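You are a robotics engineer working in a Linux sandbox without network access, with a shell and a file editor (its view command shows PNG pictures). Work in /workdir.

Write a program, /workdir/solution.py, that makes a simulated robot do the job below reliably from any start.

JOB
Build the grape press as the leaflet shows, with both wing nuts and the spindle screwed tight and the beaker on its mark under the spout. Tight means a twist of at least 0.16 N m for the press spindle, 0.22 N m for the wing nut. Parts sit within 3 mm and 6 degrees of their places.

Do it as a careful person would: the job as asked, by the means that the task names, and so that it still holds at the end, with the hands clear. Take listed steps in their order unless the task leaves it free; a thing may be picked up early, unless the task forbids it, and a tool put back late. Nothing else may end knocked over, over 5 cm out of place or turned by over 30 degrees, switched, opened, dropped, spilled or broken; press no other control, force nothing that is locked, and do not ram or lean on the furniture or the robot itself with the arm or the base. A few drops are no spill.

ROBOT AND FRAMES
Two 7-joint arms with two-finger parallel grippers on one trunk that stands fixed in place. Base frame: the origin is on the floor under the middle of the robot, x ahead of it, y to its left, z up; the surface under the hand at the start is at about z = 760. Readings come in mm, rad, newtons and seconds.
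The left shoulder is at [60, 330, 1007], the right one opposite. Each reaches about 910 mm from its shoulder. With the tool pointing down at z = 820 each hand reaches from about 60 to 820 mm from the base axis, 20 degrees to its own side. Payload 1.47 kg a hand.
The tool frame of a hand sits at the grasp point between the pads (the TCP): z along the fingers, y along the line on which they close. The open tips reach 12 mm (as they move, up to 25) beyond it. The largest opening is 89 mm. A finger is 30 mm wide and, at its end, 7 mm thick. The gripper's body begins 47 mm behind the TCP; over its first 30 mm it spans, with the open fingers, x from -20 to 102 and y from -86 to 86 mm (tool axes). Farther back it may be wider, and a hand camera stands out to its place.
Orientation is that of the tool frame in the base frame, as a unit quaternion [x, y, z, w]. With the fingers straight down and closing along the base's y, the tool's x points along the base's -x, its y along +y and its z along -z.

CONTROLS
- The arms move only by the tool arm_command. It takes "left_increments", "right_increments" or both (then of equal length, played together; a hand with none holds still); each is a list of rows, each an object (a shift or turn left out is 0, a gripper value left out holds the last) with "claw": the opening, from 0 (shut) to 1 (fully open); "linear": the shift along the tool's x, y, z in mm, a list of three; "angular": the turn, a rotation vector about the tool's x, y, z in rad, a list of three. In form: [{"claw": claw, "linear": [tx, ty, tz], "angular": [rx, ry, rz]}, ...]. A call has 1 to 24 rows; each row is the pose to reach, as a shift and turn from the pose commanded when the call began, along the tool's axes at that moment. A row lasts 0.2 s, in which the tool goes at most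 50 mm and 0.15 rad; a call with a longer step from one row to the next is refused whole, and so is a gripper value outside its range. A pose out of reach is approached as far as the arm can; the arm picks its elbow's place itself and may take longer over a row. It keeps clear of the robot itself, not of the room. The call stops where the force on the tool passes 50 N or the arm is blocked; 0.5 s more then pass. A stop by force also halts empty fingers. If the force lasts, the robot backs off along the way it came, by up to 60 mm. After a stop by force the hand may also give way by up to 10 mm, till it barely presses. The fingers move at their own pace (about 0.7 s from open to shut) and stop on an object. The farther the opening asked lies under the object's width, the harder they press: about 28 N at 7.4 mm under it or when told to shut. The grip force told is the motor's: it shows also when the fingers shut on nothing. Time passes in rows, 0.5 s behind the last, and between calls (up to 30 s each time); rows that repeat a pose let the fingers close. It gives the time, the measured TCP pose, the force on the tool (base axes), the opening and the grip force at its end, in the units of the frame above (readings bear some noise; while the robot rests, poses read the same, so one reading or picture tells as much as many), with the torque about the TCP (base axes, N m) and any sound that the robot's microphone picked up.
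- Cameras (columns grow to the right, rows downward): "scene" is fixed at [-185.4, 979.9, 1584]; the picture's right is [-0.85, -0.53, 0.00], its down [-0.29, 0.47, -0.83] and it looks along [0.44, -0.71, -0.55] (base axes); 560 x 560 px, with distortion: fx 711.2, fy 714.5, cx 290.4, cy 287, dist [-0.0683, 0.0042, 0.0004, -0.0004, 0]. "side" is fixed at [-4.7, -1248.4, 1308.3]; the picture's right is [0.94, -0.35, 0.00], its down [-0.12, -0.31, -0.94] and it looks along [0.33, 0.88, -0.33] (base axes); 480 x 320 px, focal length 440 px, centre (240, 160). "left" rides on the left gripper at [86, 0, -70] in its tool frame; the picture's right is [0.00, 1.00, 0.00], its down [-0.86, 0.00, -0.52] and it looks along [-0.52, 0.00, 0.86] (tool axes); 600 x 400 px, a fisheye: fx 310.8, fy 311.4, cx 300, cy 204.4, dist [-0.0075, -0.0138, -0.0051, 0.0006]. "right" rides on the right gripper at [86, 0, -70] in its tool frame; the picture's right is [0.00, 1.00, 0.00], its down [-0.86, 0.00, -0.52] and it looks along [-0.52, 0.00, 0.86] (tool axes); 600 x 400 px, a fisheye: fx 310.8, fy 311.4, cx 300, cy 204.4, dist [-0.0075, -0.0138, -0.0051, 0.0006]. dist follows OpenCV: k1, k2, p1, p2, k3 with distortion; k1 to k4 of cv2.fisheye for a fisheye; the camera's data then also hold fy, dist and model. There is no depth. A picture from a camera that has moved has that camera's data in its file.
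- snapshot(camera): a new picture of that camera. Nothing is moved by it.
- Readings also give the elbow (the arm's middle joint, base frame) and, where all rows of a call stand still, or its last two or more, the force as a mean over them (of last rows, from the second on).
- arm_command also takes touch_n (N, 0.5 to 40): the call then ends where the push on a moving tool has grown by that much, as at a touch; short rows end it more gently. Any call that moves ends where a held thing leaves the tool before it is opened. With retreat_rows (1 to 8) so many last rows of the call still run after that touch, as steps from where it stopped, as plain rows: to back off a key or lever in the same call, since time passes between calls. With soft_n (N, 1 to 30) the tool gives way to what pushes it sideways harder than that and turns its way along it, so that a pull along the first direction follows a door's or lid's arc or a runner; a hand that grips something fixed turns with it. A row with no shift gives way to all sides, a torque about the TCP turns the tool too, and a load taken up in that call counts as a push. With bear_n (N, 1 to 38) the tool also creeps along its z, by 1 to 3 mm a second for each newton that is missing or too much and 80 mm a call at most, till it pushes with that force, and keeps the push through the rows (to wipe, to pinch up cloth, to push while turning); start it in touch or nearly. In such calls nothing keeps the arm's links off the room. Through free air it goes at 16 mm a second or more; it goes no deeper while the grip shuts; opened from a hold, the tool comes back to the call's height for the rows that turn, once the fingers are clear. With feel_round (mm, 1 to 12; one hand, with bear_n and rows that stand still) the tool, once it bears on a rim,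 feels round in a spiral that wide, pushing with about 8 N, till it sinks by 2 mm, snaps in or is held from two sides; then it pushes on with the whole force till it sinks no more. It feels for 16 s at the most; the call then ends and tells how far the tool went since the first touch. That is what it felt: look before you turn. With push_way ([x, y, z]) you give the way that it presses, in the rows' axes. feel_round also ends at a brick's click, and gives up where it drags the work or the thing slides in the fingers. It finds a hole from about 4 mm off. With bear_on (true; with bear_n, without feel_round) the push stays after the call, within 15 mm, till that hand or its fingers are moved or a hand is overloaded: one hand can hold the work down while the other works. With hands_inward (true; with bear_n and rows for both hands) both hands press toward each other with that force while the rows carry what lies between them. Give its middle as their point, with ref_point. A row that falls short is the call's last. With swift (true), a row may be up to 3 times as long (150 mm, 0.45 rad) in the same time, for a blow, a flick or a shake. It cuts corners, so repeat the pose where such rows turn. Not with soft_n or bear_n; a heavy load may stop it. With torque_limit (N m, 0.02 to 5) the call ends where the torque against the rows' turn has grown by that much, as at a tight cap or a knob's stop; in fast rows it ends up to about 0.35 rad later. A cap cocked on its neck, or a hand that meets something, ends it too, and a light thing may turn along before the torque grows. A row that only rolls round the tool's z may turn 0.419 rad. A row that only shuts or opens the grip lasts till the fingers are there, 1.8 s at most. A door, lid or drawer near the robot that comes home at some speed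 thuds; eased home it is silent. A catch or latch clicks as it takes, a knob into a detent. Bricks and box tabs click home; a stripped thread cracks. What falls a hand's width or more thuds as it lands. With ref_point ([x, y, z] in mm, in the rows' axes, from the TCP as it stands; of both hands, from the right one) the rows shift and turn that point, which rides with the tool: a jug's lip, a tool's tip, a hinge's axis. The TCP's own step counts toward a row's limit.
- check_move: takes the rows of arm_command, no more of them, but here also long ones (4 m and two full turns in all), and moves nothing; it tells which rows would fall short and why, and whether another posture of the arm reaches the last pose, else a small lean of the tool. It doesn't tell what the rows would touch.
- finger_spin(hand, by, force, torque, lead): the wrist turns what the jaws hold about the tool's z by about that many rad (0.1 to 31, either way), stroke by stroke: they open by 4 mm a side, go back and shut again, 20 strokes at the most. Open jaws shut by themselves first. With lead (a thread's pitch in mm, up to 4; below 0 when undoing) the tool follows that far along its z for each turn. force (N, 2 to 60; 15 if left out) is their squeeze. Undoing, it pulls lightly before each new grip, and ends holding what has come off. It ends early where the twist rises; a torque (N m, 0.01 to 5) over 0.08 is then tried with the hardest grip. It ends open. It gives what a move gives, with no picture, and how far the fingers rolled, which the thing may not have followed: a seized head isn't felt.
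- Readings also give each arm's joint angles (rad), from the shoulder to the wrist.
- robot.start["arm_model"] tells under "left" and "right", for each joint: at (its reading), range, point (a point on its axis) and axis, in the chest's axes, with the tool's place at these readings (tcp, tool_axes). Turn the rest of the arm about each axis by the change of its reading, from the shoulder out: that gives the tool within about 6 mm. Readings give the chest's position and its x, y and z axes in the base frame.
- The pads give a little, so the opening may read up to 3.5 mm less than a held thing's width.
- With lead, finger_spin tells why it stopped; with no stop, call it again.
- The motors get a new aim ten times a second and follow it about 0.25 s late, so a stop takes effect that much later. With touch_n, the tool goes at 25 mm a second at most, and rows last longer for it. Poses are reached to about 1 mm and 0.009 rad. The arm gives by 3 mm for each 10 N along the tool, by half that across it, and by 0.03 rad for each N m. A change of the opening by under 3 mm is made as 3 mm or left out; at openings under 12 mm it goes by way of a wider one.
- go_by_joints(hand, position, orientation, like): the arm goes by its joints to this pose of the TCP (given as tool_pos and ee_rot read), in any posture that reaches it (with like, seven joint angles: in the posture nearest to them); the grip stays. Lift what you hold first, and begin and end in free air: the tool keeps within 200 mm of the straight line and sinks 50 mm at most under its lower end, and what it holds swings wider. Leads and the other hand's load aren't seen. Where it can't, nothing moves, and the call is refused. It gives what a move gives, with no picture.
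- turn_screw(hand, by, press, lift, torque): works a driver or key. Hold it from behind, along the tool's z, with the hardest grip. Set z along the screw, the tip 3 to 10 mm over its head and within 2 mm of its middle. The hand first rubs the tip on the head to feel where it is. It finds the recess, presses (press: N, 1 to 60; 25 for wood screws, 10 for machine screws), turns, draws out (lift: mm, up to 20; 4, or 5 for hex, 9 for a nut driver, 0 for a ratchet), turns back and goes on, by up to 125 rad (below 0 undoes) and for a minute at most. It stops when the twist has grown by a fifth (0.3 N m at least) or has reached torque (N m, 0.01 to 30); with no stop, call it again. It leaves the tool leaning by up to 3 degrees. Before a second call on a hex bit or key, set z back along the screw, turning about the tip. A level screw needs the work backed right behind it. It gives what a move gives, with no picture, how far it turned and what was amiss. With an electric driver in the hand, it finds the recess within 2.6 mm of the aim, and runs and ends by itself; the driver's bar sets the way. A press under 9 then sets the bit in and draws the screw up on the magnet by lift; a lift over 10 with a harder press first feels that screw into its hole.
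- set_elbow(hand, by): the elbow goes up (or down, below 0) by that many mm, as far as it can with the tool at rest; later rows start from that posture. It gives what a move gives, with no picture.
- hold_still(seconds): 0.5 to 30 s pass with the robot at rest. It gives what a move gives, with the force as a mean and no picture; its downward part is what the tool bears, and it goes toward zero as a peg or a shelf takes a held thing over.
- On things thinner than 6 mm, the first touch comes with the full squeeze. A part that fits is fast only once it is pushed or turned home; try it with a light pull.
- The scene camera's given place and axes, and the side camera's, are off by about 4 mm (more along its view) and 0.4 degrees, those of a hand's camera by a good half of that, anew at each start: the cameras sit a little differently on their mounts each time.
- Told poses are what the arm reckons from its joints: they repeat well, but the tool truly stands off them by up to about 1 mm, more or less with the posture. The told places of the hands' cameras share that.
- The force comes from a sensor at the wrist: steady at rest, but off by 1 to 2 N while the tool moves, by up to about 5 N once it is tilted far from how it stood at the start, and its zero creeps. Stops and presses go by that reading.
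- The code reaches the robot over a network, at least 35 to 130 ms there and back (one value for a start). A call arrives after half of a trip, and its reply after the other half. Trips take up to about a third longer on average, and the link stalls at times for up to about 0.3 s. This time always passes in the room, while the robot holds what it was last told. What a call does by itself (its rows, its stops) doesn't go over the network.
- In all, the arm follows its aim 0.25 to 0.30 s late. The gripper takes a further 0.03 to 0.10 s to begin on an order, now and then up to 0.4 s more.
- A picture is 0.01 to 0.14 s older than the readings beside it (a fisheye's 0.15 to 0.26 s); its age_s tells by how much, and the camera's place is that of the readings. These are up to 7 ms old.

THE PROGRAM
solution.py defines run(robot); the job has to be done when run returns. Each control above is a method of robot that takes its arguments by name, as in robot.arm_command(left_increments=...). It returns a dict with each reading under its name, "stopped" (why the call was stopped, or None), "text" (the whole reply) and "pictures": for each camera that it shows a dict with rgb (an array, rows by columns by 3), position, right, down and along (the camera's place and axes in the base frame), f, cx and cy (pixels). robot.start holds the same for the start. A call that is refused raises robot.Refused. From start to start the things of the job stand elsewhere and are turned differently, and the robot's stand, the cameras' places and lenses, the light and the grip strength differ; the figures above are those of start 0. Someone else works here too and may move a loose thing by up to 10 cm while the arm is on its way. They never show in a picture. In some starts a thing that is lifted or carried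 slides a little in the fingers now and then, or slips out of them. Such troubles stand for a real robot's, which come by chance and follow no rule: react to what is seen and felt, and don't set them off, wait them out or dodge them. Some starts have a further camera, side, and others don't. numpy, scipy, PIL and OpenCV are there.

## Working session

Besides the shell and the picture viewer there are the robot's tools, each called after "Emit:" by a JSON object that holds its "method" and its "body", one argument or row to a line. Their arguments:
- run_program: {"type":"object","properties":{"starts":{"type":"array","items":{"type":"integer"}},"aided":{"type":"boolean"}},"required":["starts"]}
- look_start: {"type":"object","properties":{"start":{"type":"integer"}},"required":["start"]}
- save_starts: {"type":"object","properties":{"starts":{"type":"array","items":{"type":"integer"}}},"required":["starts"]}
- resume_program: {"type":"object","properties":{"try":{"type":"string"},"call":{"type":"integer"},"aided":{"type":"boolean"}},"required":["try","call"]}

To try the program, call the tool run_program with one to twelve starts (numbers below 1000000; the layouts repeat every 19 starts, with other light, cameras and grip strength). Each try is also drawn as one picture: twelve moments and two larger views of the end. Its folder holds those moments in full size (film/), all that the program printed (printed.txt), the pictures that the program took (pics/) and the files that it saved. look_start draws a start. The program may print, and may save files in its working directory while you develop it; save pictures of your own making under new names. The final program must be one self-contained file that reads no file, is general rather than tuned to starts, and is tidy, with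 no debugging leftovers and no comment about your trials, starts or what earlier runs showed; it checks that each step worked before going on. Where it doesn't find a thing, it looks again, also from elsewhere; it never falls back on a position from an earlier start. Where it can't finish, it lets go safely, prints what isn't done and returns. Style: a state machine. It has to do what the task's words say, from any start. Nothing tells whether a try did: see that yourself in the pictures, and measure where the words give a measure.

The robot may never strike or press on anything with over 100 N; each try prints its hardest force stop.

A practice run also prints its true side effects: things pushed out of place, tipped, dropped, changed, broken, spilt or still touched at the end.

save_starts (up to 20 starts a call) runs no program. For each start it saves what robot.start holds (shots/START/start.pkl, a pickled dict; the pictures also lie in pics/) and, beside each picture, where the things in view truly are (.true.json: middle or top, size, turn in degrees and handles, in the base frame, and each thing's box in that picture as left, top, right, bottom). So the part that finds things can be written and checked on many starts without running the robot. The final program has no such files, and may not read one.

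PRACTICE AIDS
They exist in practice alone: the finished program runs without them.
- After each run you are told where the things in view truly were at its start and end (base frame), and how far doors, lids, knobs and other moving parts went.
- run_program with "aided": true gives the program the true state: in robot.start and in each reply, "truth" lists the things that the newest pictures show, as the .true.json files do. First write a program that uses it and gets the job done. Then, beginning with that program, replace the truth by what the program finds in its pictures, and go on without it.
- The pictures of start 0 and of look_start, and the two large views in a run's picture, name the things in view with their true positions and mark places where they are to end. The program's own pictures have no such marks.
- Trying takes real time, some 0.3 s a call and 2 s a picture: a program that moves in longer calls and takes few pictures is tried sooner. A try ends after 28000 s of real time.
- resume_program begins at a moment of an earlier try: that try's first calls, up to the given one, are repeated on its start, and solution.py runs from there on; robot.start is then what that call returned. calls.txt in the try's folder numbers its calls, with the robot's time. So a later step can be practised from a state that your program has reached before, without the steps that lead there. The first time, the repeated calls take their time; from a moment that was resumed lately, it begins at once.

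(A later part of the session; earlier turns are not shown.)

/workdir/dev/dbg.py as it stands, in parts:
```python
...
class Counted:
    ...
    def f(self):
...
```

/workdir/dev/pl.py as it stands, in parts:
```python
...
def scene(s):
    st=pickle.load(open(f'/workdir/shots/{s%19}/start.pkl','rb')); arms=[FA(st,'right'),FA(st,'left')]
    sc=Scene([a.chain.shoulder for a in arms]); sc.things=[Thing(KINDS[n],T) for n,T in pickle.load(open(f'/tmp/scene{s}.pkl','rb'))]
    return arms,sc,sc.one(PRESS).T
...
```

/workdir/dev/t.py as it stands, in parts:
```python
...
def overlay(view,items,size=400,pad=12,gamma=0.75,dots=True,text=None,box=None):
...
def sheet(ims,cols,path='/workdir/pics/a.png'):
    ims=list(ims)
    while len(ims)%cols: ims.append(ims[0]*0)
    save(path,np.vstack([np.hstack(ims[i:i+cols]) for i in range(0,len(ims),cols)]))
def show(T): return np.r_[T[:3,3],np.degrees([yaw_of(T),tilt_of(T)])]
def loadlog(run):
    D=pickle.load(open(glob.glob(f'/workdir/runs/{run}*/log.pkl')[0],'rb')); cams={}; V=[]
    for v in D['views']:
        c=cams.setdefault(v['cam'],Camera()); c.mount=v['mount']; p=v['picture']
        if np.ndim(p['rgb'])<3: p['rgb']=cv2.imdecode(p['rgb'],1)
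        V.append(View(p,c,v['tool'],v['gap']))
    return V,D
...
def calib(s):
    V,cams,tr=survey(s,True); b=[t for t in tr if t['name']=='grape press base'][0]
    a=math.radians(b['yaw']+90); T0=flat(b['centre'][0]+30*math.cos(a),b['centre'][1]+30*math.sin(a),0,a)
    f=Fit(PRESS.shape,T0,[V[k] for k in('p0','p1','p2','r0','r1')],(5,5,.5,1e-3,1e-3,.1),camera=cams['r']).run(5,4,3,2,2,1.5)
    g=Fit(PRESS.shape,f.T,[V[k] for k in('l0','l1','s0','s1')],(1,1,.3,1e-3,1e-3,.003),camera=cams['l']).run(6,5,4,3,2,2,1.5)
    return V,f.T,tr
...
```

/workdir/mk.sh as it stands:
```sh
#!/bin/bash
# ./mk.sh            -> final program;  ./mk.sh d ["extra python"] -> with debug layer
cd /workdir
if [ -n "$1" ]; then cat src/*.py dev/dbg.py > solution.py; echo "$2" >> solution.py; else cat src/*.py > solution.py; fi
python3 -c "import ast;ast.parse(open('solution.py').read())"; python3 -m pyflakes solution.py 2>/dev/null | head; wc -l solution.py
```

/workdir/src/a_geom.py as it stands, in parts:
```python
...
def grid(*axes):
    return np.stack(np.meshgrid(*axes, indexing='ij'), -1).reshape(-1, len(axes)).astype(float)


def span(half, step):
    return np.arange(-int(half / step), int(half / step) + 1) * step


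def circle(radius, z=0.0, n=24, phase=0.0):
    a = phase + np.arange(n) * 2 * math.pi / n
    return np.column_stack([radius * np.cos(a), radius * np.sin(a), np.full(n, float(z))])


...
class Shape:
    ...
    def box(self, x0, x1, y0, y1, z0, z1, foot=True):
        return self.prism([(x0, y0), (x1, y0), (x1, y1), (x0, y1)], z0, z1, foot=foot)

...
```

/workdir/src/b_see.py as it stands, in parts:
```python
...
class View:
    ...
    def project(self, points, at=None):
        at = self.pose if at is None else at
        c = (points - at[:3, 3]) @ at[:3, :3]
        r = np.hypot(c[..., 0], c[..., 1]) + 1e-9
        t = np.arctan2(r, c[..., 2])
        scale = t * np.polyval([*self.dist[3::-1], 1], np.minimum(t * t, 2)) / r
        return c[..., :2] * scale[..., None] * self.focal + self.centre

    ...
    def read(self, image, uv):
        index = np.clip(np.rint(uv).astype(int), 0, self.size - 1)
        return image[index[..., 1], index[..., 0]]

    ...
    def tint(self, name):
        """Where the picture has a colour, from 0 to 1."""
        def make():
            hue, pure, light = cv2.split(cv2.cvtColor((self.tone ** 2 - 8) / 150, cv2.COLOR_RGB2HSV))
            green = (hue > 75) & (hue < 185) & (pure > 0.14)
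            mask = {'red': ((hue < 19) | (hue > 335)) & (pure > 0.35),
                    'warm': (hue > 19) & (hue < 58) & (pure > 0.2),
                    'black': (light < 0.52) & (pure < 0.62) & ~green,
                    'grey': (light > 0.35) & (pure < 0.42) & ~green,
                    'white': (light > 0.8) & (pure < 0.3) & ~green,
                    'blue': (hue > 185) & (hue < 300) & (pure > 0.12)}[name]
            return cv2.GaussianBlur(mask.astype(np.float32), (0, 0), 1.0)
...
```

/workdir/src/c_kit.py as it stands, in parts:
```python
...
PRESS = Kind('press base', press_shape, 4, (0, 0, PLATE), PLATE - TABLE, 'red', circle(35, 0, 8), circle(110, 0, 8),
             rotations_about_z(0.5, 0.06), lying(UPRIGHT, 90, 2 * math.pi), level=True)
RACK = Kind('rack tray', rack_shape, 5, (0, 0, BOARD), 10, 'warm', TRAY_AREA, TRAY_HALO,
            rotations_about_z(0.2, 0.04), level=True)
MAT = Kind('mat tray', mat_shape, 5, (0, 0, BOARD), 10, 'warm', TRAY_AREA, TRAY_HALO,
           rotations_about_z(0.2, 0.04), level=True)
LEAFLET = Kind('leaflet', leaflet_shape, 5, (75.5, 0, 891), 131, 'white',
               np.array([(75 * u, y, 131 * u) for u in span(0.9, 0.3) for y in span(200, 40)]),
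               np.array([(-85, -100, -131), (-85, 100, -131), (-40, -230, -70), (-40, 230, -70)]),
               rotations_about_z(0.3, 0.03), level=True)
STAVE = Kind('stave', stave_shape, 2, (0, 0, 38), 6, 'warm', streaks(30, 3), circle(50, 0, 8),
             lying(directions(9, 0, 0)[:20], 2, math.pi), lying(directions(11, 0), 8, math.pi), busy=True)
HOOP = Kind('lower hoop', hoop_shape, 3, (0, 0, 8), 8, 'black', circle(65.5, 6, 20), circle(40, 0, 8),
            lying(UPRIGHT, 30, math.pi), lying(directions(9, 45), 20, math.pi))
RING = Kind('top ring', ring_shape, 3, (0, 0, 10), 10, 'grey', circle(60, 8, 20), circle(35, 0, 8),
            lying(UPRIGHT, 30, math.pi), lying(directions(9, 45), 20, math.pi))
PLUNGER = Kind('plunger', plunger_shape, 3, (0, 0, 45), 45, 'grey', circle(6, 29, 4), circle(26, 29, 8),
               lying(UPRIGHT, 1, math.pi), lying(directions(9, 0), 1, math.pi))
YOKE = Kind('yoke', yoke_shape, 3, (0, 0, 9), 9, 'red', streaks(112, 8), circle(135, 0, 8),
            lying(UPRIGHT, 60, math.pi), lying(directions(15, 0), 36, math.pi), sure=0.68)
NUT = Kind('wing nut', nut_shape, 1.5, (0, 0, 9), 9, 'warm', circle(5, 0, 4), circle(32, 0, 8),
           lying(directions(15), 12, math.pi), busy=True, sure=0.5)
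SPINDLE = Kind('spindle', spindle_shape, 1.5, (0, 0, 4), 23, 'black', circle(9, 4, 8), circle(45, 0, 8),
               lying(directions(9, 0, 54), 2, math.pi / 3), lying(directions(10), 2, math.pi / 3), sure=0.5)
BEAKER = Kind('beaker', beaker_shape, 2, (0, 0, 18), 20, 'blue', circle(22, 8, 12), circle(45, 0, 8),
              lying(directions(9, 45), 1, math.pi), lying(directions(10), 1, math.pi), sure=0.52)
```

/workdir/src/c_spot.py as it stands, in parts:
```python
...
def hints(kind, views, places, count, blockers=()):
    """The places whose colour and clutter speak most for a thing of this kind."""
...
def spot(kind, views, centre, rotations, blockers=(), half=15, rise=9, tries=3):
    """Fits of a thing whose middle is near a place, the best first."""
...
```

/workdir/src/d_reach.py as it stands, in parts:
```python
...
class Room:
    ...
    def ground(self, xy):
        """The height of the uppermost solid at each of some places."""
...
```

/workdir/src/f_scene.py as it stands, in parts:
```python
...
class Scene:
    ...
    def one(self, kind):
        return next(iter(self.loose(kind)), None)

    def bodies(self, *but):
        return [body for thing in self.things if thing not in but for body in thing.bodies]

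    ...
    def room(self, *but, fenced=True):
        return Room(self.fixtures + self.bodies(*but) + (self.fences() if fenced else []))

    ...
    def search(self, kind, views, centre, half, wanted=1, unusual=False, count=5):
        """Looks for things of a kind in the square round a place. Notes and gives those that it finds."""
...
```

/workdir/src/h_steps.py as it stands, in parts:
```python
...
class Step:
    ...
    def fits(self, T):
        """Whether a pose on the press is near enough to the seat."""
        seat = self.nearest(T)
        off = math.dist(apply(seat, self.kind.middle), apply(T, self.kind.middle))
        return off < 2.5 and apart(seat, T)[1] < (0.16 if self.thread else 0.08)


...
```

Emit:
{"method": "run_program", "body": {
  "starts": [0],
  "aided": true
}}

```text
start 0: the program ran to its end; ended at 180 s after 111 calls; force stops 0; side effects: none; picture: runs/016_start0/film.png
truly, at the start (base frame, mm): grape press base middle [384.0, -22.0, 862.0], turned -97.0 degrees; oak stave middle [278.0, 374.0, 808.0], turned -90.0 degrees; oak stave middle [278.0, 322.0, 808.0], turned -90.0 degrees; oak stave middle [278.0, 270.0, 808.0], turned -90.0 degrees; oak stave middle [278.0, 218.0, 808.0], turned -90.0 degrees; oak stave middle [278.0, 166.0, 808.0], turned -90.0 degrees; oak stave middle [333.0, 374.0, 808.0], turned -90.0 degrees; oak stave middle [333.0, 322.0, 808.0], turned -90.0 degrees; oak stave middle [333.0, 270.0, 808.0], turned -90.0 degrees; oak stave middle [333.0, 218.0, 808.0], turned -90.0 degrees; oak stave middle [333.0, 166.0, 808.0], turned -90.0 degrees; pressing plunger middle [493.0, 340.0, 808.0], turned -90.0 degrees; press yoke middle [393.0, 270.0, 779.0], turned -90.0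 degrees; lower hoop middle [325.0, -272.0, 778.0], turned -90.0 degrees; top ring middle [481.0, -272.0, 779.0], turned -90.0 degrees; juice beaker middle [488.0, -411.0, 790.0], turned -90.0 degrees
truly, at the end (base frame, mm): grape press base middle [384.0, -22.0, 862.0], turned -97.0 degrees; oak stave middle [278.0, 374.0, 808.0], turned -90.0 degrees; oak stave middle [278.0, 322.0, 808.0], turned -90.0 degrees; oak stave middle [278.0, 270.0, 808.0], turned -90.0 degrees; oak stave middle [278.0, 218.0, 808.0], turned -90.0 degrees; oak stave middle [463.0, 2.0, 856.0], turned -61.0 degrees; oak stave middle [333.0, 374.0, 808.0], turned -90.0 degrees; oak stave middle [333.0, 322.0, 808.0], turned -90.0 degrees; oak stave middle [333.0, 270.0, 808.0], turned -90.0 degrees; oak stave middle [333.0, 218.0, 808.0], turned -90.0 degrees; oak stave middle [470.0, -33.0, 856.0], turned -97.0 degrees; pressing plunger middle [493.0, 340.0, 808.0], turned -90.0 degrees; press yoke middle [393.0, 270.0, 779.0], turned -90.0 degrees; lower hoop middle [325.0, -272.0, 778.0], turned -90.0 degrees; top ring middle [481.0, -272.0, 779.0], turned -90.0 degrees; juice beaker middle [488.0, -411.0, 790.0], turned -90.0 degrees
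5,  777.8]), array([-0.,  0.,  1.]), 90)]
    search beaker v[6, 7] {} 0.4s []
    search wing nut v[6, 7, 8, 9, 10, 11] {'count': 8} 8.4s [(array([ 378.3, -443.1,  778.2]), array([-1.  , -0.02, -0.07]), 91), (array([ 432.3, -459. ,  768.4]), array([-0.64, -0.76, -0.05]), 140)]
[37 t58 r54] survey_rack 
    press press base v[12, 13, 14, 15] m0.88 e5934 d[ 0.4 -0.3  0.  -0.  -0.  -0.2]
    mount [0.  1.6 2.  0.1 0.1 0. ] [415.4 -26.5  -0.1  -7.4   0.1]
    search rack tray v[16, 17] {'count': 3} 0.6s [(array([403.6, 269.7, 769.9]), array([0., 0., 1.]), 0)]
    search yoke v[16, 17] {} 1.6s [(array([393.3, 269.6, 778.8]), array([-0.,  0.,  1.]), 0)]
    search plunger v[16, 17] {} 0.3s [(array([493.7, 339.7, 814.8]), array([-0.,  0.,  1.]), 6)]
    search spindle v[16, 17, 18, 19] {'count': 4} 2.5s [(array([552.2, 238.3, 795.2]), array([0.32, 0.88, 0.36]), 172)]
[63 t107 r92] next_step === 0 stave
[63 t107 r92] plan 
    right w9 c0.09/0.09 0>0 final [333. 166. 808.]
[63 t107 r92] approach 
    refit stave v[20] m0.80 e79 d[-0.4  0.5  0.  -0.2  0.4  0.3]
[70 t121 r101] grasp 
    feel free [ 0.1  0.4 -0.2] F[ 0.3 -0.1  0.2]
    shut 8.8 F[ 0.3 -0.2  0.2]
[74 t127 r105] transport 
[78 t135 r112] align 
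    hand stave v21 m0.68 d[-0.5 -0.1 -0.1  0.  -0.3  0.1]
    press press base v[21] m0.92 e1090 d[-0.1 -0.3  0.1 -0.   0.   0.2]
[80 t136 r114] seat 
    feel free [-0.3  0.8  2.5] F[-0.9 -1.2  3.5]
[84 t142 r118] release 
[86 t145 r120] check 
    press press base v[22] m0.90 e1146 d[ 0.1 -0.2  0.2 -0.   0.   0.2]
    refit stave v[22] m0.83 e78 d[ 0.3  0.3 -0.1  0.5  0.3  0.5]
    off [ 0.1  0.8 -0.1  0.3  0.1  0.2]
[88 t146 r121] seated 
[88 t146 r121] next_step === 1 stave
[88 t146 r121] plan 
    right w9 c0.27/0.17 0>0 final [278. 166. 808.]
[88 t146 r121] approach 
    refit stave v[23] m0.83 e84 d[ 0.2  0.2  0.1 -0.2  0.2 -0.2]
[93 t153 r126] grasp 
    feel free [ 0.5  0.1 -0.7] F[ 0.5  0.2 -0.2]
    shut 8.8 F[0.4 0.  0. ]
[97 t159 r129] transport 
[101 t167 r136] align 
    hand stave v24 m0.78 d[-0.4 -0.  -0.2 -0.  -0.  -0.1]
    press press base v[24] m0.88 e1421 d[ 0.3 -0.2  0.1 -0.  -0.   0.2]
[103 t168 r138] seat 
    feel free [-0.7  0.5  2.3] F[-1.5 -1.8  5.5]
[107 t176 r145] release 
[109 t179 r147] check 
    press press base v[25] m0.91 e1424 d[ 0.4  0.1  0.1 -0.  -0.   0.2]
    refit stave v[25] m0.86 e76 d[0.  0.6 0.4 0.3 0.5 0.1]
    off [-0.3  0.5  0.3  0.1  0.2  0.1]
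[111 t180 r148] seated 
END calls 111 t180 real 148 cpu 19 left 16
```

```bash
cd /workdir && head -14 runs/016_start0/printed.txt | cut -c1-250; cat > dev/fits.py <<'EOF'
# usage: fits.py RUNDIR view[,view..] [size] : overlays of logged fits (cyan = result)
exec(open('/workdir/dev/t.py').read())
KINDS={k.name:k for k in (PRESS,LEAFLET,RACK,MAT,STAVE,YOKE,PLUNGER,SPINDLE,RING,HOOP,BEAKER,NUT)}
V,D=loadlog(sys.argv[1]); ims=[]; size=int(sys.argv[3]) if len(sys.argv)>3 else 450
for tok in sys.argv[2].split(','):
    full=tok.endswith('f'); n=int(tok.rstrip('f'))
    fs=[f for f in D['fits'] if n in f[2] and (full or f[1] not in('press base','leaflet','rack tray','mat tray'))]
    items=[(KINDS[f[1]].shape,f[4]) for f in fs]
    if full or not items: ims.append(overlay(V[n],[],size,box=(100,0,500,400),text=tok))
    else: ims.append(overlay(V[n],items,size,pad=25,text=tok+' '+fs[0][0]))
sheet(ims,min(len(ims),1800//size))
EOF
python3 dev/fits.py 016 6f,7f,20,21,22,21f,22f,20f
```

```text
[0 t0 r0] find_press 
    search press base v[0, 1] {'count': 3} 0.9s [(array([414.3, -24.6, 833.8]), array([-0.,  0.,  1.]), -7)]
    search leaflet v[0, 1] {'count': 3} 0.2s [(array([ 658.8, -135.8,  891.1]), array([0., 0., 1.]), -2)]
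    press press base v[2, 3, 4, 5] m0.89 e6299 d[ 0.7 -1.6  0.  -0.  -0.   0. ]
    mount [-1.6 -0.8 -3.   0.1  0.1 -0.1] [414.9 -26.2  -0.2  -7.2   0.1]
[19 t28 r22] survey_mat 
    search mat tray v[6, 7] {'count': 3} 0.3s [(array([ 403.5, -310.1,  769.9]), array([0., 0., 1.]), 0)]
    search top ring v[6, 7] {} 0.4s [(array([ 481.6, -272. ,  779.8]), array([0., 0., 1.]), 90)]
    search lower hoop v[6, 7] {} 0.4s [(array([ 325.4, -272.5,  777.8]), array([-0.,  0.,  1.]), 90)]
    search beaker v[6, 7] {} 0.4s []
    search wing nut v[6, 7, 8, 9, 10, 11] {'count': 8} 8.4s [(array([ 378.3, -443.1,  778.2]), array([-1.  , -0.02, -0.07]), 91), (array([ 432.3, -459. ,  768.4]), array([-0.64, -0.76, -0.05]), 140)]
[37 t58 r54] survey_rack 
    press press base v[12, 13, 14, 15] m0.88 e5934 d[ 0.4 -0.3  0.  -0.  -0.  -0.2]
    mount [0.  1.6 2.  0.1 0.1 0. ] [415.4 -26.5  -0.1  -7.4   0.1]
```

View /workdir/pics/a.png

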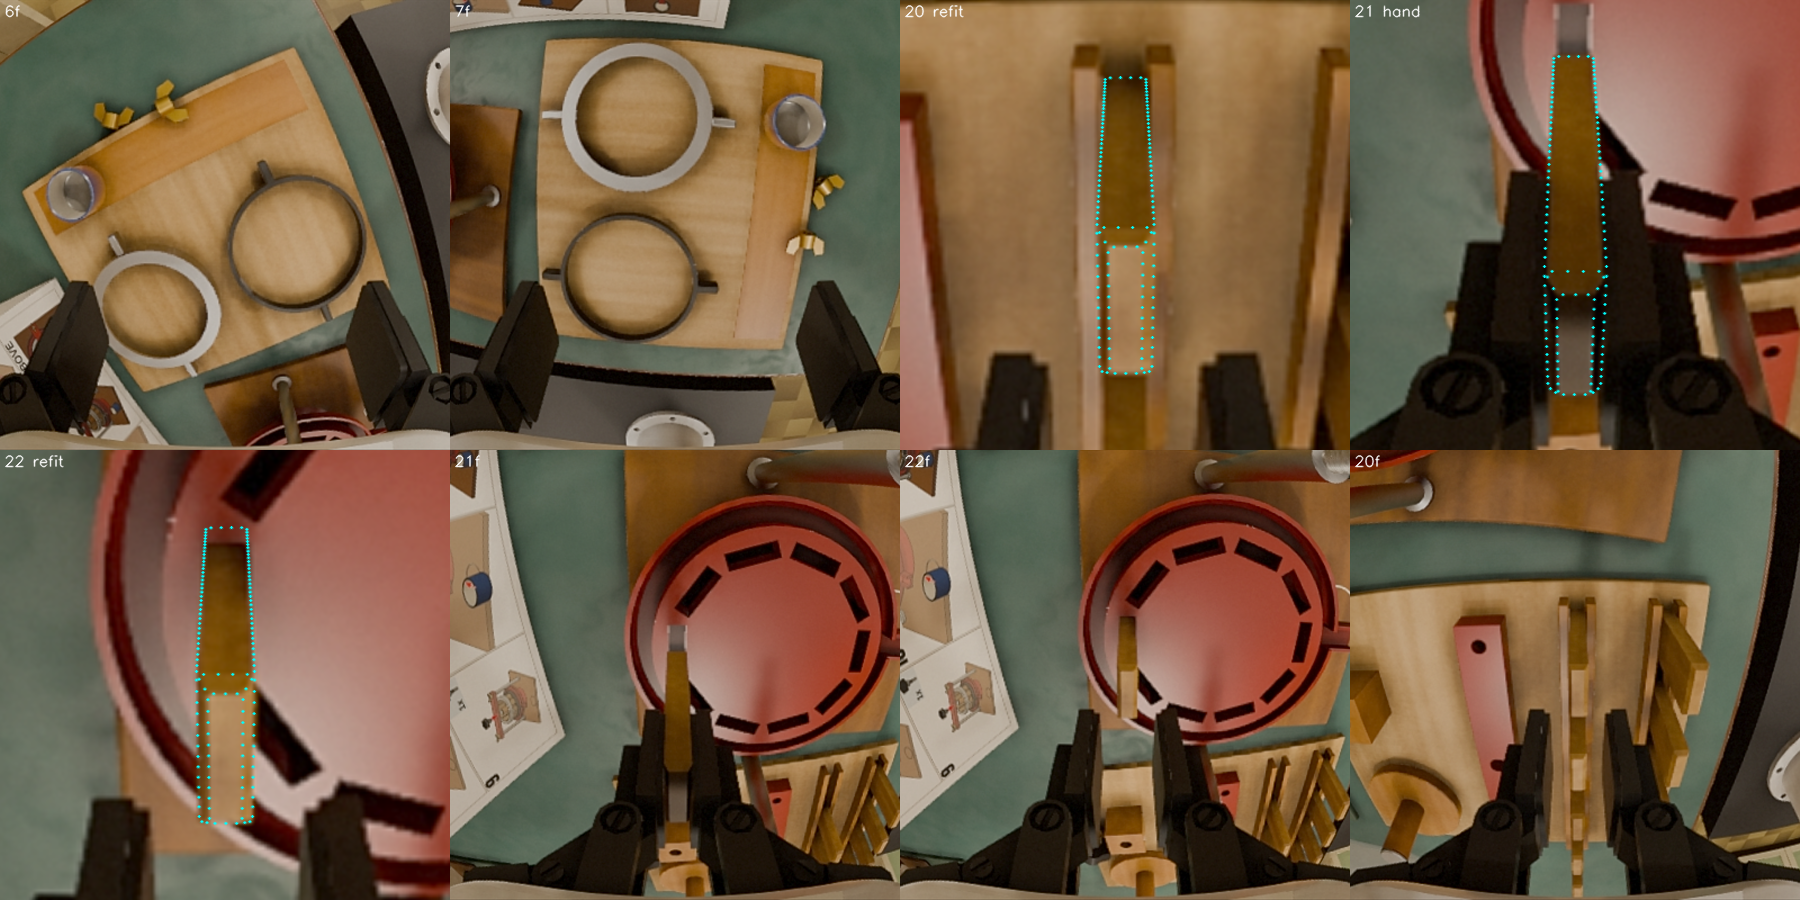

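```bash
cd /workdir && cat > /tmp/b1.py <<'EOF'
exec(open('/workdir/dev/t.py').read())
V,D=loadlog('016'); vs=V[6:8]
xy=np.array([403,-310])+grid(span(230,5),span(230,5))
H=hints(BEAKER,vs,np.column_stack([xy,np.full(len(xy),790)]),5); print(H)
for h in H[:2]+[np.array([488,-411,790.])]:
    for f in spot(BEAKER,vs,h,BEAKER.usual): print(h,show(f.T),f.match,f.evidence)
ims=[]
for v in vs:
    u=v.project(np.array([488,-411,790.])).astype(int); box=(u[0]-40,u[1]-40,u[0]+40,u[1]+40)
    ims.append(overlay(v,[(BEAKER.shape,f.T)],400,box=box,dots=False)); t=v.tint('blue')[box[1]:box[3],box[0]:box[2]]
    ims.append(cv2.resize(np.dstack([t*255]*3).astype(np.uint8),(400,400)))
sheet(ims,4)
EOF
python3 /tmp/b1.py
```

```text
[array([578., -80., 790.]), array([ 583., -165.,  790.]), array([ 583., -100.,  790.]), array([ 603., -175.,  790.]), array([ 568., -195.,  790.])]
[578. -80. 790.] [597.07 -66.08 784.59  55.64  23.69] 0.48140463291964386 18.0199185956575
[578. -80. 790.] [597.34 -50.79 800.31  -4.3   66.21] 0.3567995174707684 -7.073128059767171
[ 583. -165.  790.] [ 603.89 -163.98  769.93   -3.65   49.11] 0.45772417332664994 29.176472542122866
[ 583. -165.  790.] [ 594.42 -171.65  780.14   -3.69   41.73] 0.3801078507162508 -6.5979086763842645
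[ 583. -165.  790.] [ 610.56 -177.12  784.09 -126.68   49.47] 0.3530887091617929 -15.418270326592165
[ 488. -411.  790.] [ 490.04 -411.81  773.45  -83.98    3.07] 0.8047765977334227 307.28012809495317
[ 488. -411.  790.] [ 489.99 -411.79  773.62    2.3     3.06] 0.8021464599714087 306.0505894469865
[ 488. -411.  790.] [ 490.27 -411.8   773.35 -138.84    3.27] 0.8021520498172445 305.29211299314346
```

View /workdir/pics/a.png

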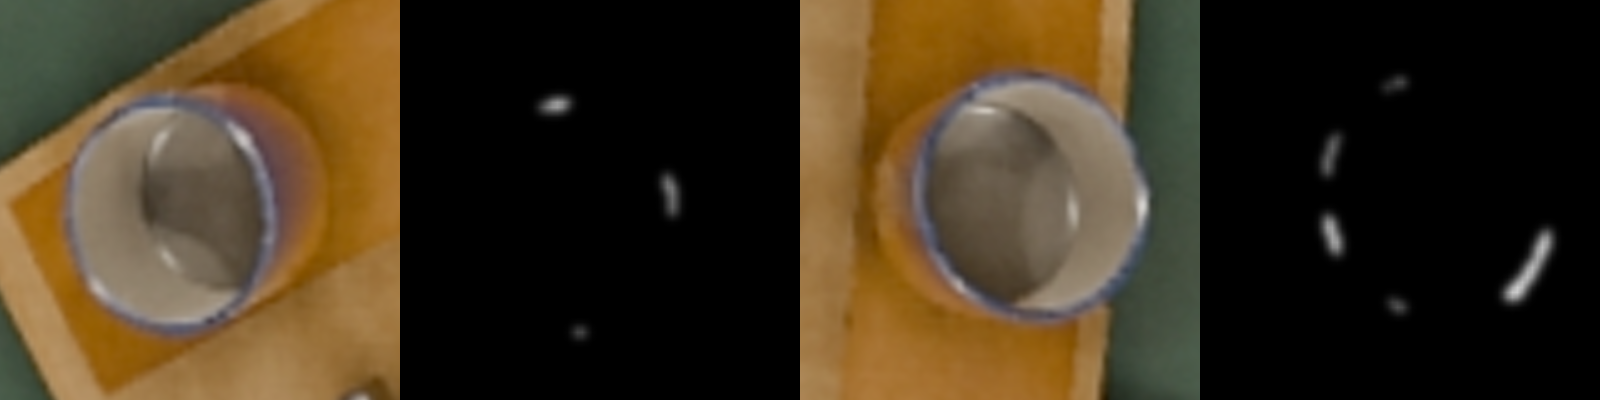

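```bash
cd /workdir && python3 - <<'EOF'
def sub(p,a,b,cnt=1):
    s=open(p).read(); assert a in s,(p,a); open(p,'w').write(s.replace(a,b,cnt))
sub('src/b_see.py',"""'blue': (hue > 185) & (hue < 300) & (pure > 0.12)}[name]""","""'enamel': ((hue > 185) & (hue < 320)) | ((light > 0.3) & (pure < 0.36) & ~green)}[name]""")
sub('src/c_kit.py',"""20, 'blue', circle(22, 8, 12), circle(45, 0, 8),""","""20, 'enamel', circle(15, 12, 12), circle(42, 8, 8),""")
EOF
cat > /tmp/b2.py <<'EOF'
exec(open('/workdir/dev/pl.py').read())
for s in range(19):
    V,P,tr=calib(s); arms,sc,P=scene(s); b=sc.one(BEAKER); sc.things=[t for t in sc.things if t.kind not in (BEAKER,NUT)]
    vs=[V['r0'],V['r1']]; xy=sc.one(MAT).centre[:2]+grid(span(230,5),span(230,5))
    H=hints(BEAKER,vs,np.column_stack([xy,sc.room(fenced=False).ground(xy)+20]),5,sc.bodies())
    print(s,[round(np.linalg.norm(h-b.centre)) for h in H],end='; ')
V,D=loadlog('016'); vs=V[6:8]; arms,sc,P=scene(0);  sc.things=[t for t in sc.things if t.kind not in (BEAKER,NUT)]
print([x.centre for x in sc.search(BEAKER,vs,sc.one(MAT).centre,230)])
EOF
OPENBLAS_NUM_THREADS=1 python3 /tmp/b2.py; ./mk.sh d
```

```text
0 [200, 9, 129, 142, 324]; 1 [8, 332, 246, 14, 332]; 2 [7, 15, 343, 253, 322]; 3 [6, 21, 356, 236, 338]; 4 [9, 18, 270, 360, 15]; 5 [8, 20, 220, 257, 13]; 6 [7, 305, 13, 228, 287]; 7 [11, 11, 321, 241, 253]; 8 [6, 224, 219, 252, 245]; 9 [11, 11, 269, 234, 22]; 10 [198, 9, 270, 340, 270]; 11 [7, 245, 330, 240, 14]; 12 [11, 318, 245, 13, 34]; 13 [10, 11, 243, 252, 330]; 14 [8, 304, 20, 201, 203]; 15 [8, 309, 20, 390, 15]; 16 [10, 11, 283, 374, 324]; 17 [8, 298, 13, 214, 231]; 18 [6, 340, 250, 205, 266]; [array([ 489.68, -411.59,  789.89])]
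2088 solution.py
```

Emit:
{"method": "run_program", "body": {
  "starts": [0,15,2],
  "aided": true
}}

```text
start 0: the program crashed; ended at 1258 s after 776 calls; force stops 0; side effects: gp nut1 is still touched; picture: runs/017_start0/film.png
truly, at the start (base frame, mm): grape press base middle [384.0, -22.0, 862.0], turned -97.0 degrees; oak stave middle [278.0, 374.0, 808.0], turned -90.0 degrees; oak stave middle [278.0, 322.0, 808.0], turned -90.0 degrees; oak stave middle [278.0, 270.0, 808.0], turned -90.0 degrees; oak stave middle [278.0, 218.0, 808.0], turned -90.0 degrees; oak stave middle [278.0, 166.0, 808.0], turned -90.0 degrees; oak stave middle [333.0, 374.0, 808.0], turned -90.0 degrees; oak stave middle [333.0, 322.0, 808.0], turned -90.0 degrees; oak stave middle [333.0, 270.0, 808.0], turned -90.0 degrees; oak stave middle [333.0, 218.0, 808.0], turned -90.0 degrees; oak stave middle [333.0, 166.0, 808.0], turned -90.0 degrees; pressing plunger middle [493.0, 340.0, 808.0], turned -90.0 degrees; press yoke middle [393.0, 270.0, 779.0], turned -90.0 degrees; lower hoop middle [325.0, -272.0, 778.0], turned -90.0 degrees; top ring middle [481.0, -272.0, 779.0], turned -90.0 degrees; juice beaker middle [488.0, -411.0, 790.0], turned -90.0 degrees
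truly, at the end (base frame, mm): grape press base middle [385.0, -21.0, 862.0], turned -97.0 degrees; oak stave middle [359.0, -18.0, 856.0], turned -97.0 degrees; oak stave middle [374.0, 14.0, 856.0], turned -134.0 degrees; oak stave middle [404.0, 30.0, 856.0], turned 11.0 degrees; oak stave middle [439.0, 26.0, 856.0], turned -25.0 degrees; oak stave middle [464.0, 1.0, 856.0], turned -61.0 degrees; oak stave middle [365.0, -52.0, 856.0], turned 119.0 degrees; oak stave middle [391.0, -75.0, 856.0], turned 155.0 degrees; oak stave middle [425.0, -80.0, 856.0], turned 11.0 degrees; oak stave middle [455.0, -64.0, 856.0], turned 46.0 degrees; oak stave middle [470.0, -32.0, 856.0], turned -97.0 degrees; pressing plunger middle [416.0, -26.0, 872.0], turned -87.0 degrees; press yoke middle [415.0, -25.0, 941.0], turned -97.0 degrees; lower hoop middle [415.0, -26.0, 842.0], turned 173.0 degrees; top ring middle [415.0, -25.0, 887.0], turned 172.0 degrees; juice beaker middle [488.0, -411.0, 790.0], turned -90.0 degrees
 0.3  0.1  0.3 -1.4 -0.2]
[735 t1186 r1017] grasp 
    feel free [ 0.6 -0.2 -0.4] F[-0.7  0.4  0.6]
    shut 39.9 F[-0.9  0.3  0.3]
[739 t1196 r1022] transport 
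[743 t1208 r1033] align 
    hand wing nut v98 m0.69 d[-0.  -0.4  0.2  0.4 -0.4 -0.8]
    press press base v[98] m0.69 e115 d[-0.2  0.9 -0.1  0.  -0.   0.1]
[745 t1209 r1035] seat 
    feel touch [-0.3  0.3  3.2] F[-1.1  0.7  0.3]
[749 t1215 r1041] release 
[751 t1217 r1042] check 
    press press base v[99] m0.75 e376 d[ 0.8  0.3  0.1 -0.  -0.   0.3]
    refit wing nut v[99] m0.77 e60 d[-0.1 -0.2 -0.3 -0.2 -0.3  1.1]
    off [-0.6  0.4  0.2 -0.3 -0.3 -0. ]
[753 t1218 r1044] seated 
[753 t1218 r1044] take_head 
    press press base v[100] m0.66 e673 d[ 0.  -0.  -0.1 -0.   0.1  0. ]
    refit wing nut v[100] m0.74 e63 d[-0.3  0.1 -0.4  0.1 -0.2 -0.7]
    feel free [0.4 0.1 0. ] F[ 1.1 -0.1 -1.6]
[763 t1234 r1054] screw 
    shut 17.1 F[ 0.9  0.2 -1.8]
    ! 765 ['left hand out of reach, approached as far as the arm can: row 9 (row 9: joint 7 at its end (1 is at the shoulder); short by 0.0 mm and 0.07 rad)']
    stroke True z985.5 J7 -3.06 F[-1.4  2.8  7.1] M-0.02 gap17.1
    shut 17.1 F[-1.4  0.1 -1.6]
    stroke True z984.1 J7 -1.54 F[-3.8  0.7  0.5] M0.04 gap17.1
    shut 17.1 F[ 1.   0.7 -1.6]
    stroke True z983.9 J7 1.41 F[0.9 0.4 0.6] M0.02 gap17.1
    ! 775 ['left hand out of reach, approached as far as the arm can: row 7 (row 7: joint 7 at its end (1 is at the shoulder); short by 0.0 mm and 0.314 rad)']
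    shut 16.4 F[ 1.4 -1.7 -1.3]
END calls 776 t1258 real 1082 cpu 91 left 4
Traceback (most recent call last):
  File "solution.py", line 2084, in run
    try: job.run(state)
         ~~~~~~~^^^^^^^
  File "solution.py", line 1610, in run
    state = state()
  File "solution.py", line 2067, in f
    r=old(self)
  File "solution.py", line 1884, in screw
    rolls = np.linspace(0, stroke, math.ceil(stroke / 0.22) + 1)[1:]
            ~~~~~~~~~~~^^^^^^^^^^^^^^^^^^^^^^^^^^^^^^^^^^^^^^^^^
ValueError: Number of samples, -5, must be non-negative.

start 15: the program crashed; ended at 663 s after 433 calls; force stops 0; side effects: gp nut1 is still touched; picture: runs/017_start15/film.png
truly, at the start (base frame, mm): grape press base middle [523.0, -123.0, 862.0], turned -82.0 degrees; oak stave middle [378.0, 274.0, 808.0], turned -90.0 degrees; oak stave middle [378.0, 222.0, 808.0], turned -90.0 degrees; oak stave middle [378.0, 170.0, 808.0], turned -90.0 degrees; oak stave middle [378.0, 118.0, 808.0], turned -90.0 degrees; oak stave middle [378.0, 66.0, 808.0], turned -90.0 degrees; oak stave middle [433.0, 274.0, 808.0], turned -90.0 degrees; oak stave middle [433.0, 222.0, 808.0], turned -90.0 degrees; oak stave middle [433.0, 170.0, 808.0], turned -90.0 degrees; oak stave middle [433.0, 118.0, 808.0], turned -90.0 degrees; oak stave middle [433.0, 66.0, 808.0], turned -90.0 degrees; pressing plunger middle [597.0, 271.0, 808.0], turned -94.0 degrees; press yoke middle [493.0, 170.0, 779.0], turned -90.0 degrees; lower hoop middle [425.0, -372.0, 778.0], turned -90.0 degrees; top ring middle [581.0, -372.0, 779.0], turned -90.0 degrees; juice beaker middle [539.0, -563.0, 783.0], turned 99.0 degrees
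truly, at the end (base frame, mm): grape press base middle [523.0, -123.0, 862.0], turned -82.0 degrees; oak stave middle [497.0, -126.0, 856.0], turned 98.0 degrees; oak stave middle [503.0, -92.0, 856.0], turned -118.0 degrees; oak stave middle [528.0, -68.0, 856.0], turned 26.0 degrees; oak stave middle [562.0, -63.0, 856.0], turned -10.0 degrees; oak stave middle [593.0, -79.0, 856.0], turned -46.0 degrees; oak stave middle [512.0, -157.0, 856.0], turned 134.0 degrees; oak stave middle [543.0, -173.0, 856.0], turned 170.0 degrees; oak stave middle [577.0, -169.0, 856.0], turned 26.0 degrees; oak stave middle [602.0, -145.0, 856.0], turned 62.0 degrees; oak stave middle [608.0, -110.0, 856.0], turned -82.0 degrees; pressing plunger middle [553.0, -120.0, 872.0], turned 4.0 degrees; press yoke middle [553.0, -119.0, 941.0], turned -82.0 degrees; lower hoop middle [553.0, -117.0, 842.0], turned 8.0 degrees; top ring middle [553.0, -119.0, 887.0], turned 7.0 degrees; juice beaker middle [539.0, -564.0, 783.0], turned 99.0 degrees
.1 -0.4]
[384 t594 r497] seat 
    feel free [ 0.5 -0.2  2.1] F[-0.8 -0.4  1.8]
[388 t601 r505] release 
[390 t604 r507] check 
    press press base v[64] m0.62 e648 d[-1.6 -0.  -0.2 -0.   0.1 -0.4]
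    refit yoke v[64] m0.83 e214 d[-0.2 -0.2 -0.6 -0.3 -0.  -0.1]
    off [ 0.3 -0.2 -0.9  0.1 -0.1  0.2]
[392 t605 r509] seated 
[392 t605 r509] next_step === 14 wing nut
[392 t605 r509] plan 
    right w40 c0.09/0.03 0>0 final [ 473. -511.  781.]
[392 t605 r509] approach 
    refit wing nut v[65] m0.74 e74 d[-0.1  0.1  0.   0.   0.   0.2]
[397 t610 r513] grasp 
    feel free [-0.7 -0.2 -0.1] F[ 0.4 -0.1 -0.2]
    shut 39.5 F[ 0.5 -0.2 -0.2]
[401 t616 r516] transport 
[405 t622 r522] align 
    hand wing nut v66 m0.77 d[-0.5  0.   0.5  0.1 -1.4 -0. ]
    press press base v[66] m0.60 e440 d[-1.8 -0.7 -0.5 -0.   0.1 -0.1]
[407 t623 r524] seat 
    feel touch [-0.5  0.5  2.5] F[0.4 0.1 0.2]
[410 t627 r528] release 
[412 t629 r530] check 
    press press base v[67] m0.60 e467 d[-1.9 -0.7 -0.3 -0.   0.1 -0.2]
    refit wing nut v[67] m0.80 e86 d[-0.3  0.3  0.   1.4  0.4  0. ]
    off [-1.   0.8  0.   1.6  0.3 -0. ]
[414 t630 r532] seated 
[414 t630 r532] take_head 
    press press base v[68] m0.61 e672 d[ 0.7  0.5 -0.2  0.   0.  -0.1]
    refit wing nut v[68] m0.80 e73 d[-0.4  0.3 -0.7  0.1 -0.1  0.3]
    feel free [-0.5 -0.4 -1.3] F[-1.   0.1  0.2]
[424 t648 r542] screw 
    shut 17.5 F[-0.5  0.7  0.1]
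    ! 426 ['left hand out of reach, approached as far as the arm can: row 7 (row 7: joint 7 at its end (1 is at the shoulder); short by 1.0 mm and 0.192 rad)']
    stroke True z984.1 J7 -3.07 F[-4.  -0.1  2.7] M0.00 gap17.2
    shut 17.5 F[-3.7  0.   0.1]
    stroke True z982.4 J7 -1.40 F[-4.4  2.1  1.4] M0.04 gap17.5
    shut 17.5 F[-1.6  1.2  0. ]
    stroke True z982.1 J7 1.74 F[-1.6  1.2  0. ] M0.04 gap17.5
END calls 433 t663 real 559 cpu 30 left 4
Traceback (most recent call last):
  File "solution.py", line 2084, in run
    try: job.run(state)
         ~~~~~~~^^^^^^^
  File "solution.py", line 1610, in run
    state = state()
  File "solution.py", line 2067, in f
    r=old(self)
  File "solution.py", line 1891, in screw
    tool = self.roll_back(poses[-1] @ pose(-EZ), 2 * end)
                          ~~~~~^^^^
IndexError: list index out of range

start 2: the program ran to its end; ended at 740 s after 400 calls; force stops 0; side effects: gp stave5 on the floor; picture: runs/017_start2/film.png
truly, at the start (base frame, mm): grape press base middle [416.0, -73.0, 862.0], turned -94.0 degrees; oak stave middle [278.0, 324.0, 808.0], turned -90.0 degrees; oak stave middle [278.0, 272.0, 808.0], turned -90.0 degrees; oak stave middle [278.0, 220.0, 808.0], turned -90.0 degrees; oak stave middle [278.0, 168.0, 808.0], turned -90.0 degrees; oak stave middle [278.0, 116.0, 808.0], turned -90.0 degrees; oak stave middle [333.0, 324.0, 808.0], turned -90.0 degrees; oak stave middle [333.0, 272.0, 808.0], turned -90.0 degrees; oak stave middle [333.0, 220.0, 808.0], turned -90.0 degrees; oak stave middle [333.0, 168.0, 808.0], turned -90.0 degrees; oak stave middle [333.0, 116.0, 808.0], turned -90.0 degrees; pressing plunger middle [489.0, 304.0, 808.0], turned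 8.0 degrees; press yoke middle [393.0, 220.0, 779.0], turned -90.0 degrees; lower hoop middle [288.0, -306.0, 778.0], turned 162.0 degrees; top ring middle [481.0, -322.0, 779.0], turned -90.0 degrees; juice beaker middle [481.0, -504.0, 786.0], turned -122.0 degrees
truly, at the end (base frame, mm): grape press base middle [470.0, 108.0, 862.0], turned -145.0 degrees; oak stave middle [346.0, 73.0, 801.0], turned -1.0 degrees; oak stave middle [387.0, 168.0, 805.0], turned -1.0 degrees; oak stave middle [497.0, 451.0, 39.0], turned 69.0 degrees; oak stave middle [541.0, 100.0, 856.0], turned 107.0 degrees; oak stave middle [540.0, 65.0, 856.0], turned -109.0 degrees; oak stave middle [328.0, -331.0, 14.0], turned -165.0 degrees; oak stave middle [304.0, 114.0, 796.0], turned 179.0 degrees; oak stave middle [453.0, 38.0, 856.0], turned -37.0 degrees; oak stave middle [486.0, 27.0, 856.0], turned -1.0 degrees; oak stave middle [519.0, 38.0, 856.0], turned -145.0 degrees; pressing plunger middle [534.0, 341.0, 798.0], turned -16.0 degrees; press yoke middle [416.0, 346.0, 769.0], turned -112.0 degrees; lower hoop middle [288.0, -306.0, 778.0], turned 162.0 degrees; top ring middle [481.0, -322.0, 779.0], turned -90.0 degrees; juice beaker middle [481.0, -504.0, 786.0], turned -122.0 degrees
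6, 57, 58] {'unusual': True} 5.1s []
    search stave v[59, 60, 61] {'unusual': False} 1.0s []
    search stave v[59, 60, 61] {'unusual': True} 3.4s []
    search stave v[62, 63, 64] {'unusual': False} 1.0s []
    search stave v[62, 63, 64] {'unusual': True} 4.9s []
    search stave v[65, 66, 67] {'unusual': False} 0.7s []
    search stave v[65, 66, 67] {'unusual': True} 4.9s []
    ! 317 ['heard: thud']
    search stave v[68, 69, 70] {'unusual': False} 0.8s []
    search stave v[68, 69, 70] {'unusual': True} 6.3s []
    search stave v[71, 72, 73] {'unusual': False} 0.6s []
    search stave v[71, 72, 73] {'unusual': True} 3.3s []
    search stave v[74] {'unusual': False} 0.4s [(array([634.4,   1.3, 848.4]), array([-0.01,  1.  ,  0.06]), -179)]
[331 t559 r494] plan 
    left w9 c2.22/0.69 11>75 final [634.   1. 848.]
[331 t559 r508] approach 
    refit stave v[75] m0.28 e-21 d[ 2.9 -1.4 -0.9  1.5 -0.3  3. ]
stave, approach: it is not where it was
[335 t578 r527] recover 
    press press base v[76, 77, 78] m0.16 e-2755 d[-0.4 -0.3 -0.   0.   0.  -0.3]
[345 t591 r543] find 
    search stave v[79, 80, 81] {'unusual': False} 1.1s []
    search stave v[79, 80, 81] {'unusual': True} 6.1s []
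    search stave v[82, 83, 84] {'unusual': False} 1.0s []
    search stave v[82, 83, 84] {'unusual': True} 6.3s []
    search stave v[85] {'unusual': False} 0.4s [(array([634.3, -13.4, 845.6]), array([ 0.  ,  1.  , -0.05]), 180)]
[370 t638 r592] plan 
stave, plan: no grip fits in
[370 t638 r611] recover 
[370 t638 r611] find 
    search stave v[86, 87, 88] {'unusual': False} 1.1s []
    search stave v[86, 87, 88] {'unusual': True} 6.2s []
    search stave v[89] {'unusual': False} 0.4s [(array([633.4, -17.5, 843.3]), array([ 0.  ,  1.  , -0.01]), 180)]
[382 t678 r638] plan 
stave, plan: no grip fits in
[382 t678 r655] recover 
[382 t678 r655] find 
    search stave v[90, 91, 92] {'unusual': False} 1.0s []
    search stave v[90, 91, 92] {'unusual': True} 5.9s []
    search stave v[93] {'unusual': False} 0.4s [(array([632. , -22. , 844.1]), array([-0.,  1., -0.]), -180)]
[394 t717 r683] plan 
    left w9 c2.37/0.85 15>75 final [632. -22. 844.]
[394 t717 r695] approach 
    refit stave v[94] m0.37 e-3 d[-2.5  0.6  0.1 -0.3 -0.4 -0.2]
stave, approach: it is not where it was
[398 t734 r701] give_up 
[398 t734 r701] finish 
Not done: stave, stave, stave, stave, stave, lower hoop, top ring, plunger, yoke, wing nut, wing nut, spindle, beaker
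END calls 400 t740 real 704 cpu 175 left 13
```

```bash
cd /workdir && cat > dev/lg.sh <<'EOF'
#!/bin/bash
# lg.sh RUN from to : printed lines between call numbers, compacted
awk -v a=${2:-0} -v b=${3:-99999} '/^\[[0-9]+ /{n=substr($1,2)+0} n>=a&&n<=b' /workdir/runs/$1/printed.txt | sed -E 's/ +/ /g; s/\[ /[/g; s/ \]/]/g; s/press press base/P/; s/array//g; s/ t[0-9]+ r[0-9]+\]/]/; s/-0\. /0 /g; s/ 0\. / 0 /g' | cut -c1-260 | awk '/^\[/{printf "\n%s",$0;next}{printf " |%s",$0}'; echo
EOF
chmod +x dev/lg.sh; dev/lg.sh 017_start2 140 260
```

```text
[140] grasp  | feel free [-0.1 -0.3 -0.4] F[-0.1 0.3 0.] | shut 8.9 F[-0.1 -0.1 -0.2]
[144] transport 
[148] align  | hand stave v30 m0.85 d[0.2 -0.2 -0.4 0.1 0.3 -0.] | P v[30] m0.84 e1400 d[0.7 -1. 0.2 0 0 -0.]
[150] seat  | feel free [0.1 0.1 2.6] F[-1. -0.2 2.9]
[154] release 
[156] check  | P v[31] m0.83 e1215 d[0.8 -0.7 0.3 0 -0.1 -0.] | refit stave v[31] m0.85 e69 d[0.1 -0.2 -0.2 0 -0.4 0.1] | off [0.4 -0.4 -0.1 -0.1 -0.5 0.1]
[158] seated 
[158] next_step === 4 stave
[158] plan  | right w9 c0.43/0.17 0>0 final [333. 220. 808.]
[158] approach  | refit stave v[32] m0.81 e80 d[0.5 -0.2 0.1 0 0.5 -0.2]
[163] grasp  | feel free [0 0 -0.6] F[-0.2 0 -0.3] | shut 9.2 F[0.1 0.1 -0.1]
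[167] transport 
[171] align  | hand stave v33 m0.68 d[-0.5 -0.1 -0.2 0 0.1 -0.1] | P v[33] m0.82 e1520 d[0.2 -0.6 0 0 -0.1 0.]
[173] seat  | feel free [0.6 0.2 2.6] F[-2.1 -0.9 5.3]
[177] release 
[179] check  | P v[34] m0.86 e1560 d[0.5 -0.5 0 0 -0.1 -0.] | refit stave v[34] m0.82 e70 d[-0.2 0.1 0.4 0.4 0 0.5] | off [0.1 0.4 0.4 0.4 0.1 0.3]
[181] seated 
[181] next_step === 5 stave
[181] plan  | right w9 c0.37/0.26 1>0 final [277. 220. 808.]
[181] approach  | refit stave v[35] m0.49 e18 d[1.2 -0.4 0 0. 0.1 -3.5]
[186] grasp  | feel free [-0.7 0.2 0.4] F[-0.1 0.2 -0.1] | shut 9.2 F[1.3 0.3 -0.2]
[190] transport 
[194] align  | ! 195 ['heard: thud, thud'] | hand stave v36 m0.40 d[0.6 0.8 -0.4 -0.6 0.7 -0.6] | P v[36] m0.12 e-930 d[0.6 1.8 0 0 0 -0.9] |stave, align: the press is not where it was
[196] recover  | feel free [0.3 0.1 0.6] F[-0.2 0.3 -0.4]
[202] find  | search stave v[37, 38, 39] {'unusual': False} 0.8s [] | search stave v[37, 38, 39] {'unusual': True} 4.5s [] | search stave v[40, 41, 42] {'unusual': False} 0.8s [] | search stave v[40, 41, 42] {'unusual': True} 5.4s [] | search stave v[43, 44, 45] {'unusual': False} 0.8s [(([234. , 247.4, 766.9]), ([0.72, 0.7 , -0.03]), 6)]
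[230] plan  | right w28 c1.76/0.20 13>75 PERCH [234. 247. 767.]
[230] approach  |stave, approach: it found no way there; nothing moved
[231] recover 
[231] find  |stave, find: it found no way there; nothing moved
[232] recover  | P v[46, 47, 48] m0.13 e-3102 d[0.9 -0.3 0 0 0 -1.5]
[242] find  |stave, find: it found no way there; nothing moved
[243] recover 
[243] find  | ! 247 ['right hand out of reach, approached as far as the arm can: row 1 (row 1: the arm would meet the other arm; short by 11.0 mm and 0.0 rad)'] |stave, find: it found no way there; nothing moved
[248] recover 
[248] find  | ! 252 ['right hand out of reach, approached as far as the arm can: row 1 (row 1: the arm would meet the other arm; short by 12.0 mm and 0.0 rad)'] | ! 254 ['right hand out of reach, approached as far as the arm can: row 6 (row 6: the arm would meet the other arm; short by 20.0 mm and 0.0 rad)'] | search stave v[50, 51, 52] {'unusual': False} 0.7s [] | search stave v[50, 51, 52] {'unusual': True} 4.0s [] | search stave v[53, 54, 55] {'unusual': False} 1.0s [] | search stave v[53, 54, 55] {'unusual': True} 5.9s [] | search stave v[56, 57, 58] {'unusual': False} 1.0s [] | search stave v[56, 57, 58] {'unusual': True} 5.1s [] | search stave v[59, 60, 61] {'unusual': False} 1.0s [] | search stave v[59, 60, 61] {'unusual': True} 3.4s [] | search stave v[62, 63, 64] {'unusual': False} 1.0s [] | search stave v[62, 63, 64] {'unusual': True} 4.9s [] | search stave v[65, 66, 67] {'unusual': False} 0.7s [] | search stave v[65, 66, 67] {'unusual': True} 4.9s [] | ! 317 ['heard: thud'] | search stave v[68, 69, 70] {'unusual': False} 0.8s [] | search stave v[68, 69, 70] {'unusual': True} 6.3s [] | search stave v[71, 72, 73] {'unusual': False} 0.6s [] | search stave v[71, 72, 73] {'unusual': True}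 3.3s [] | search stave v[74] {'unusual': False} 0.4s [(([634.4, 1.3, 848.4]), ([-0.01, 1. , 0.06]), -179)]
```

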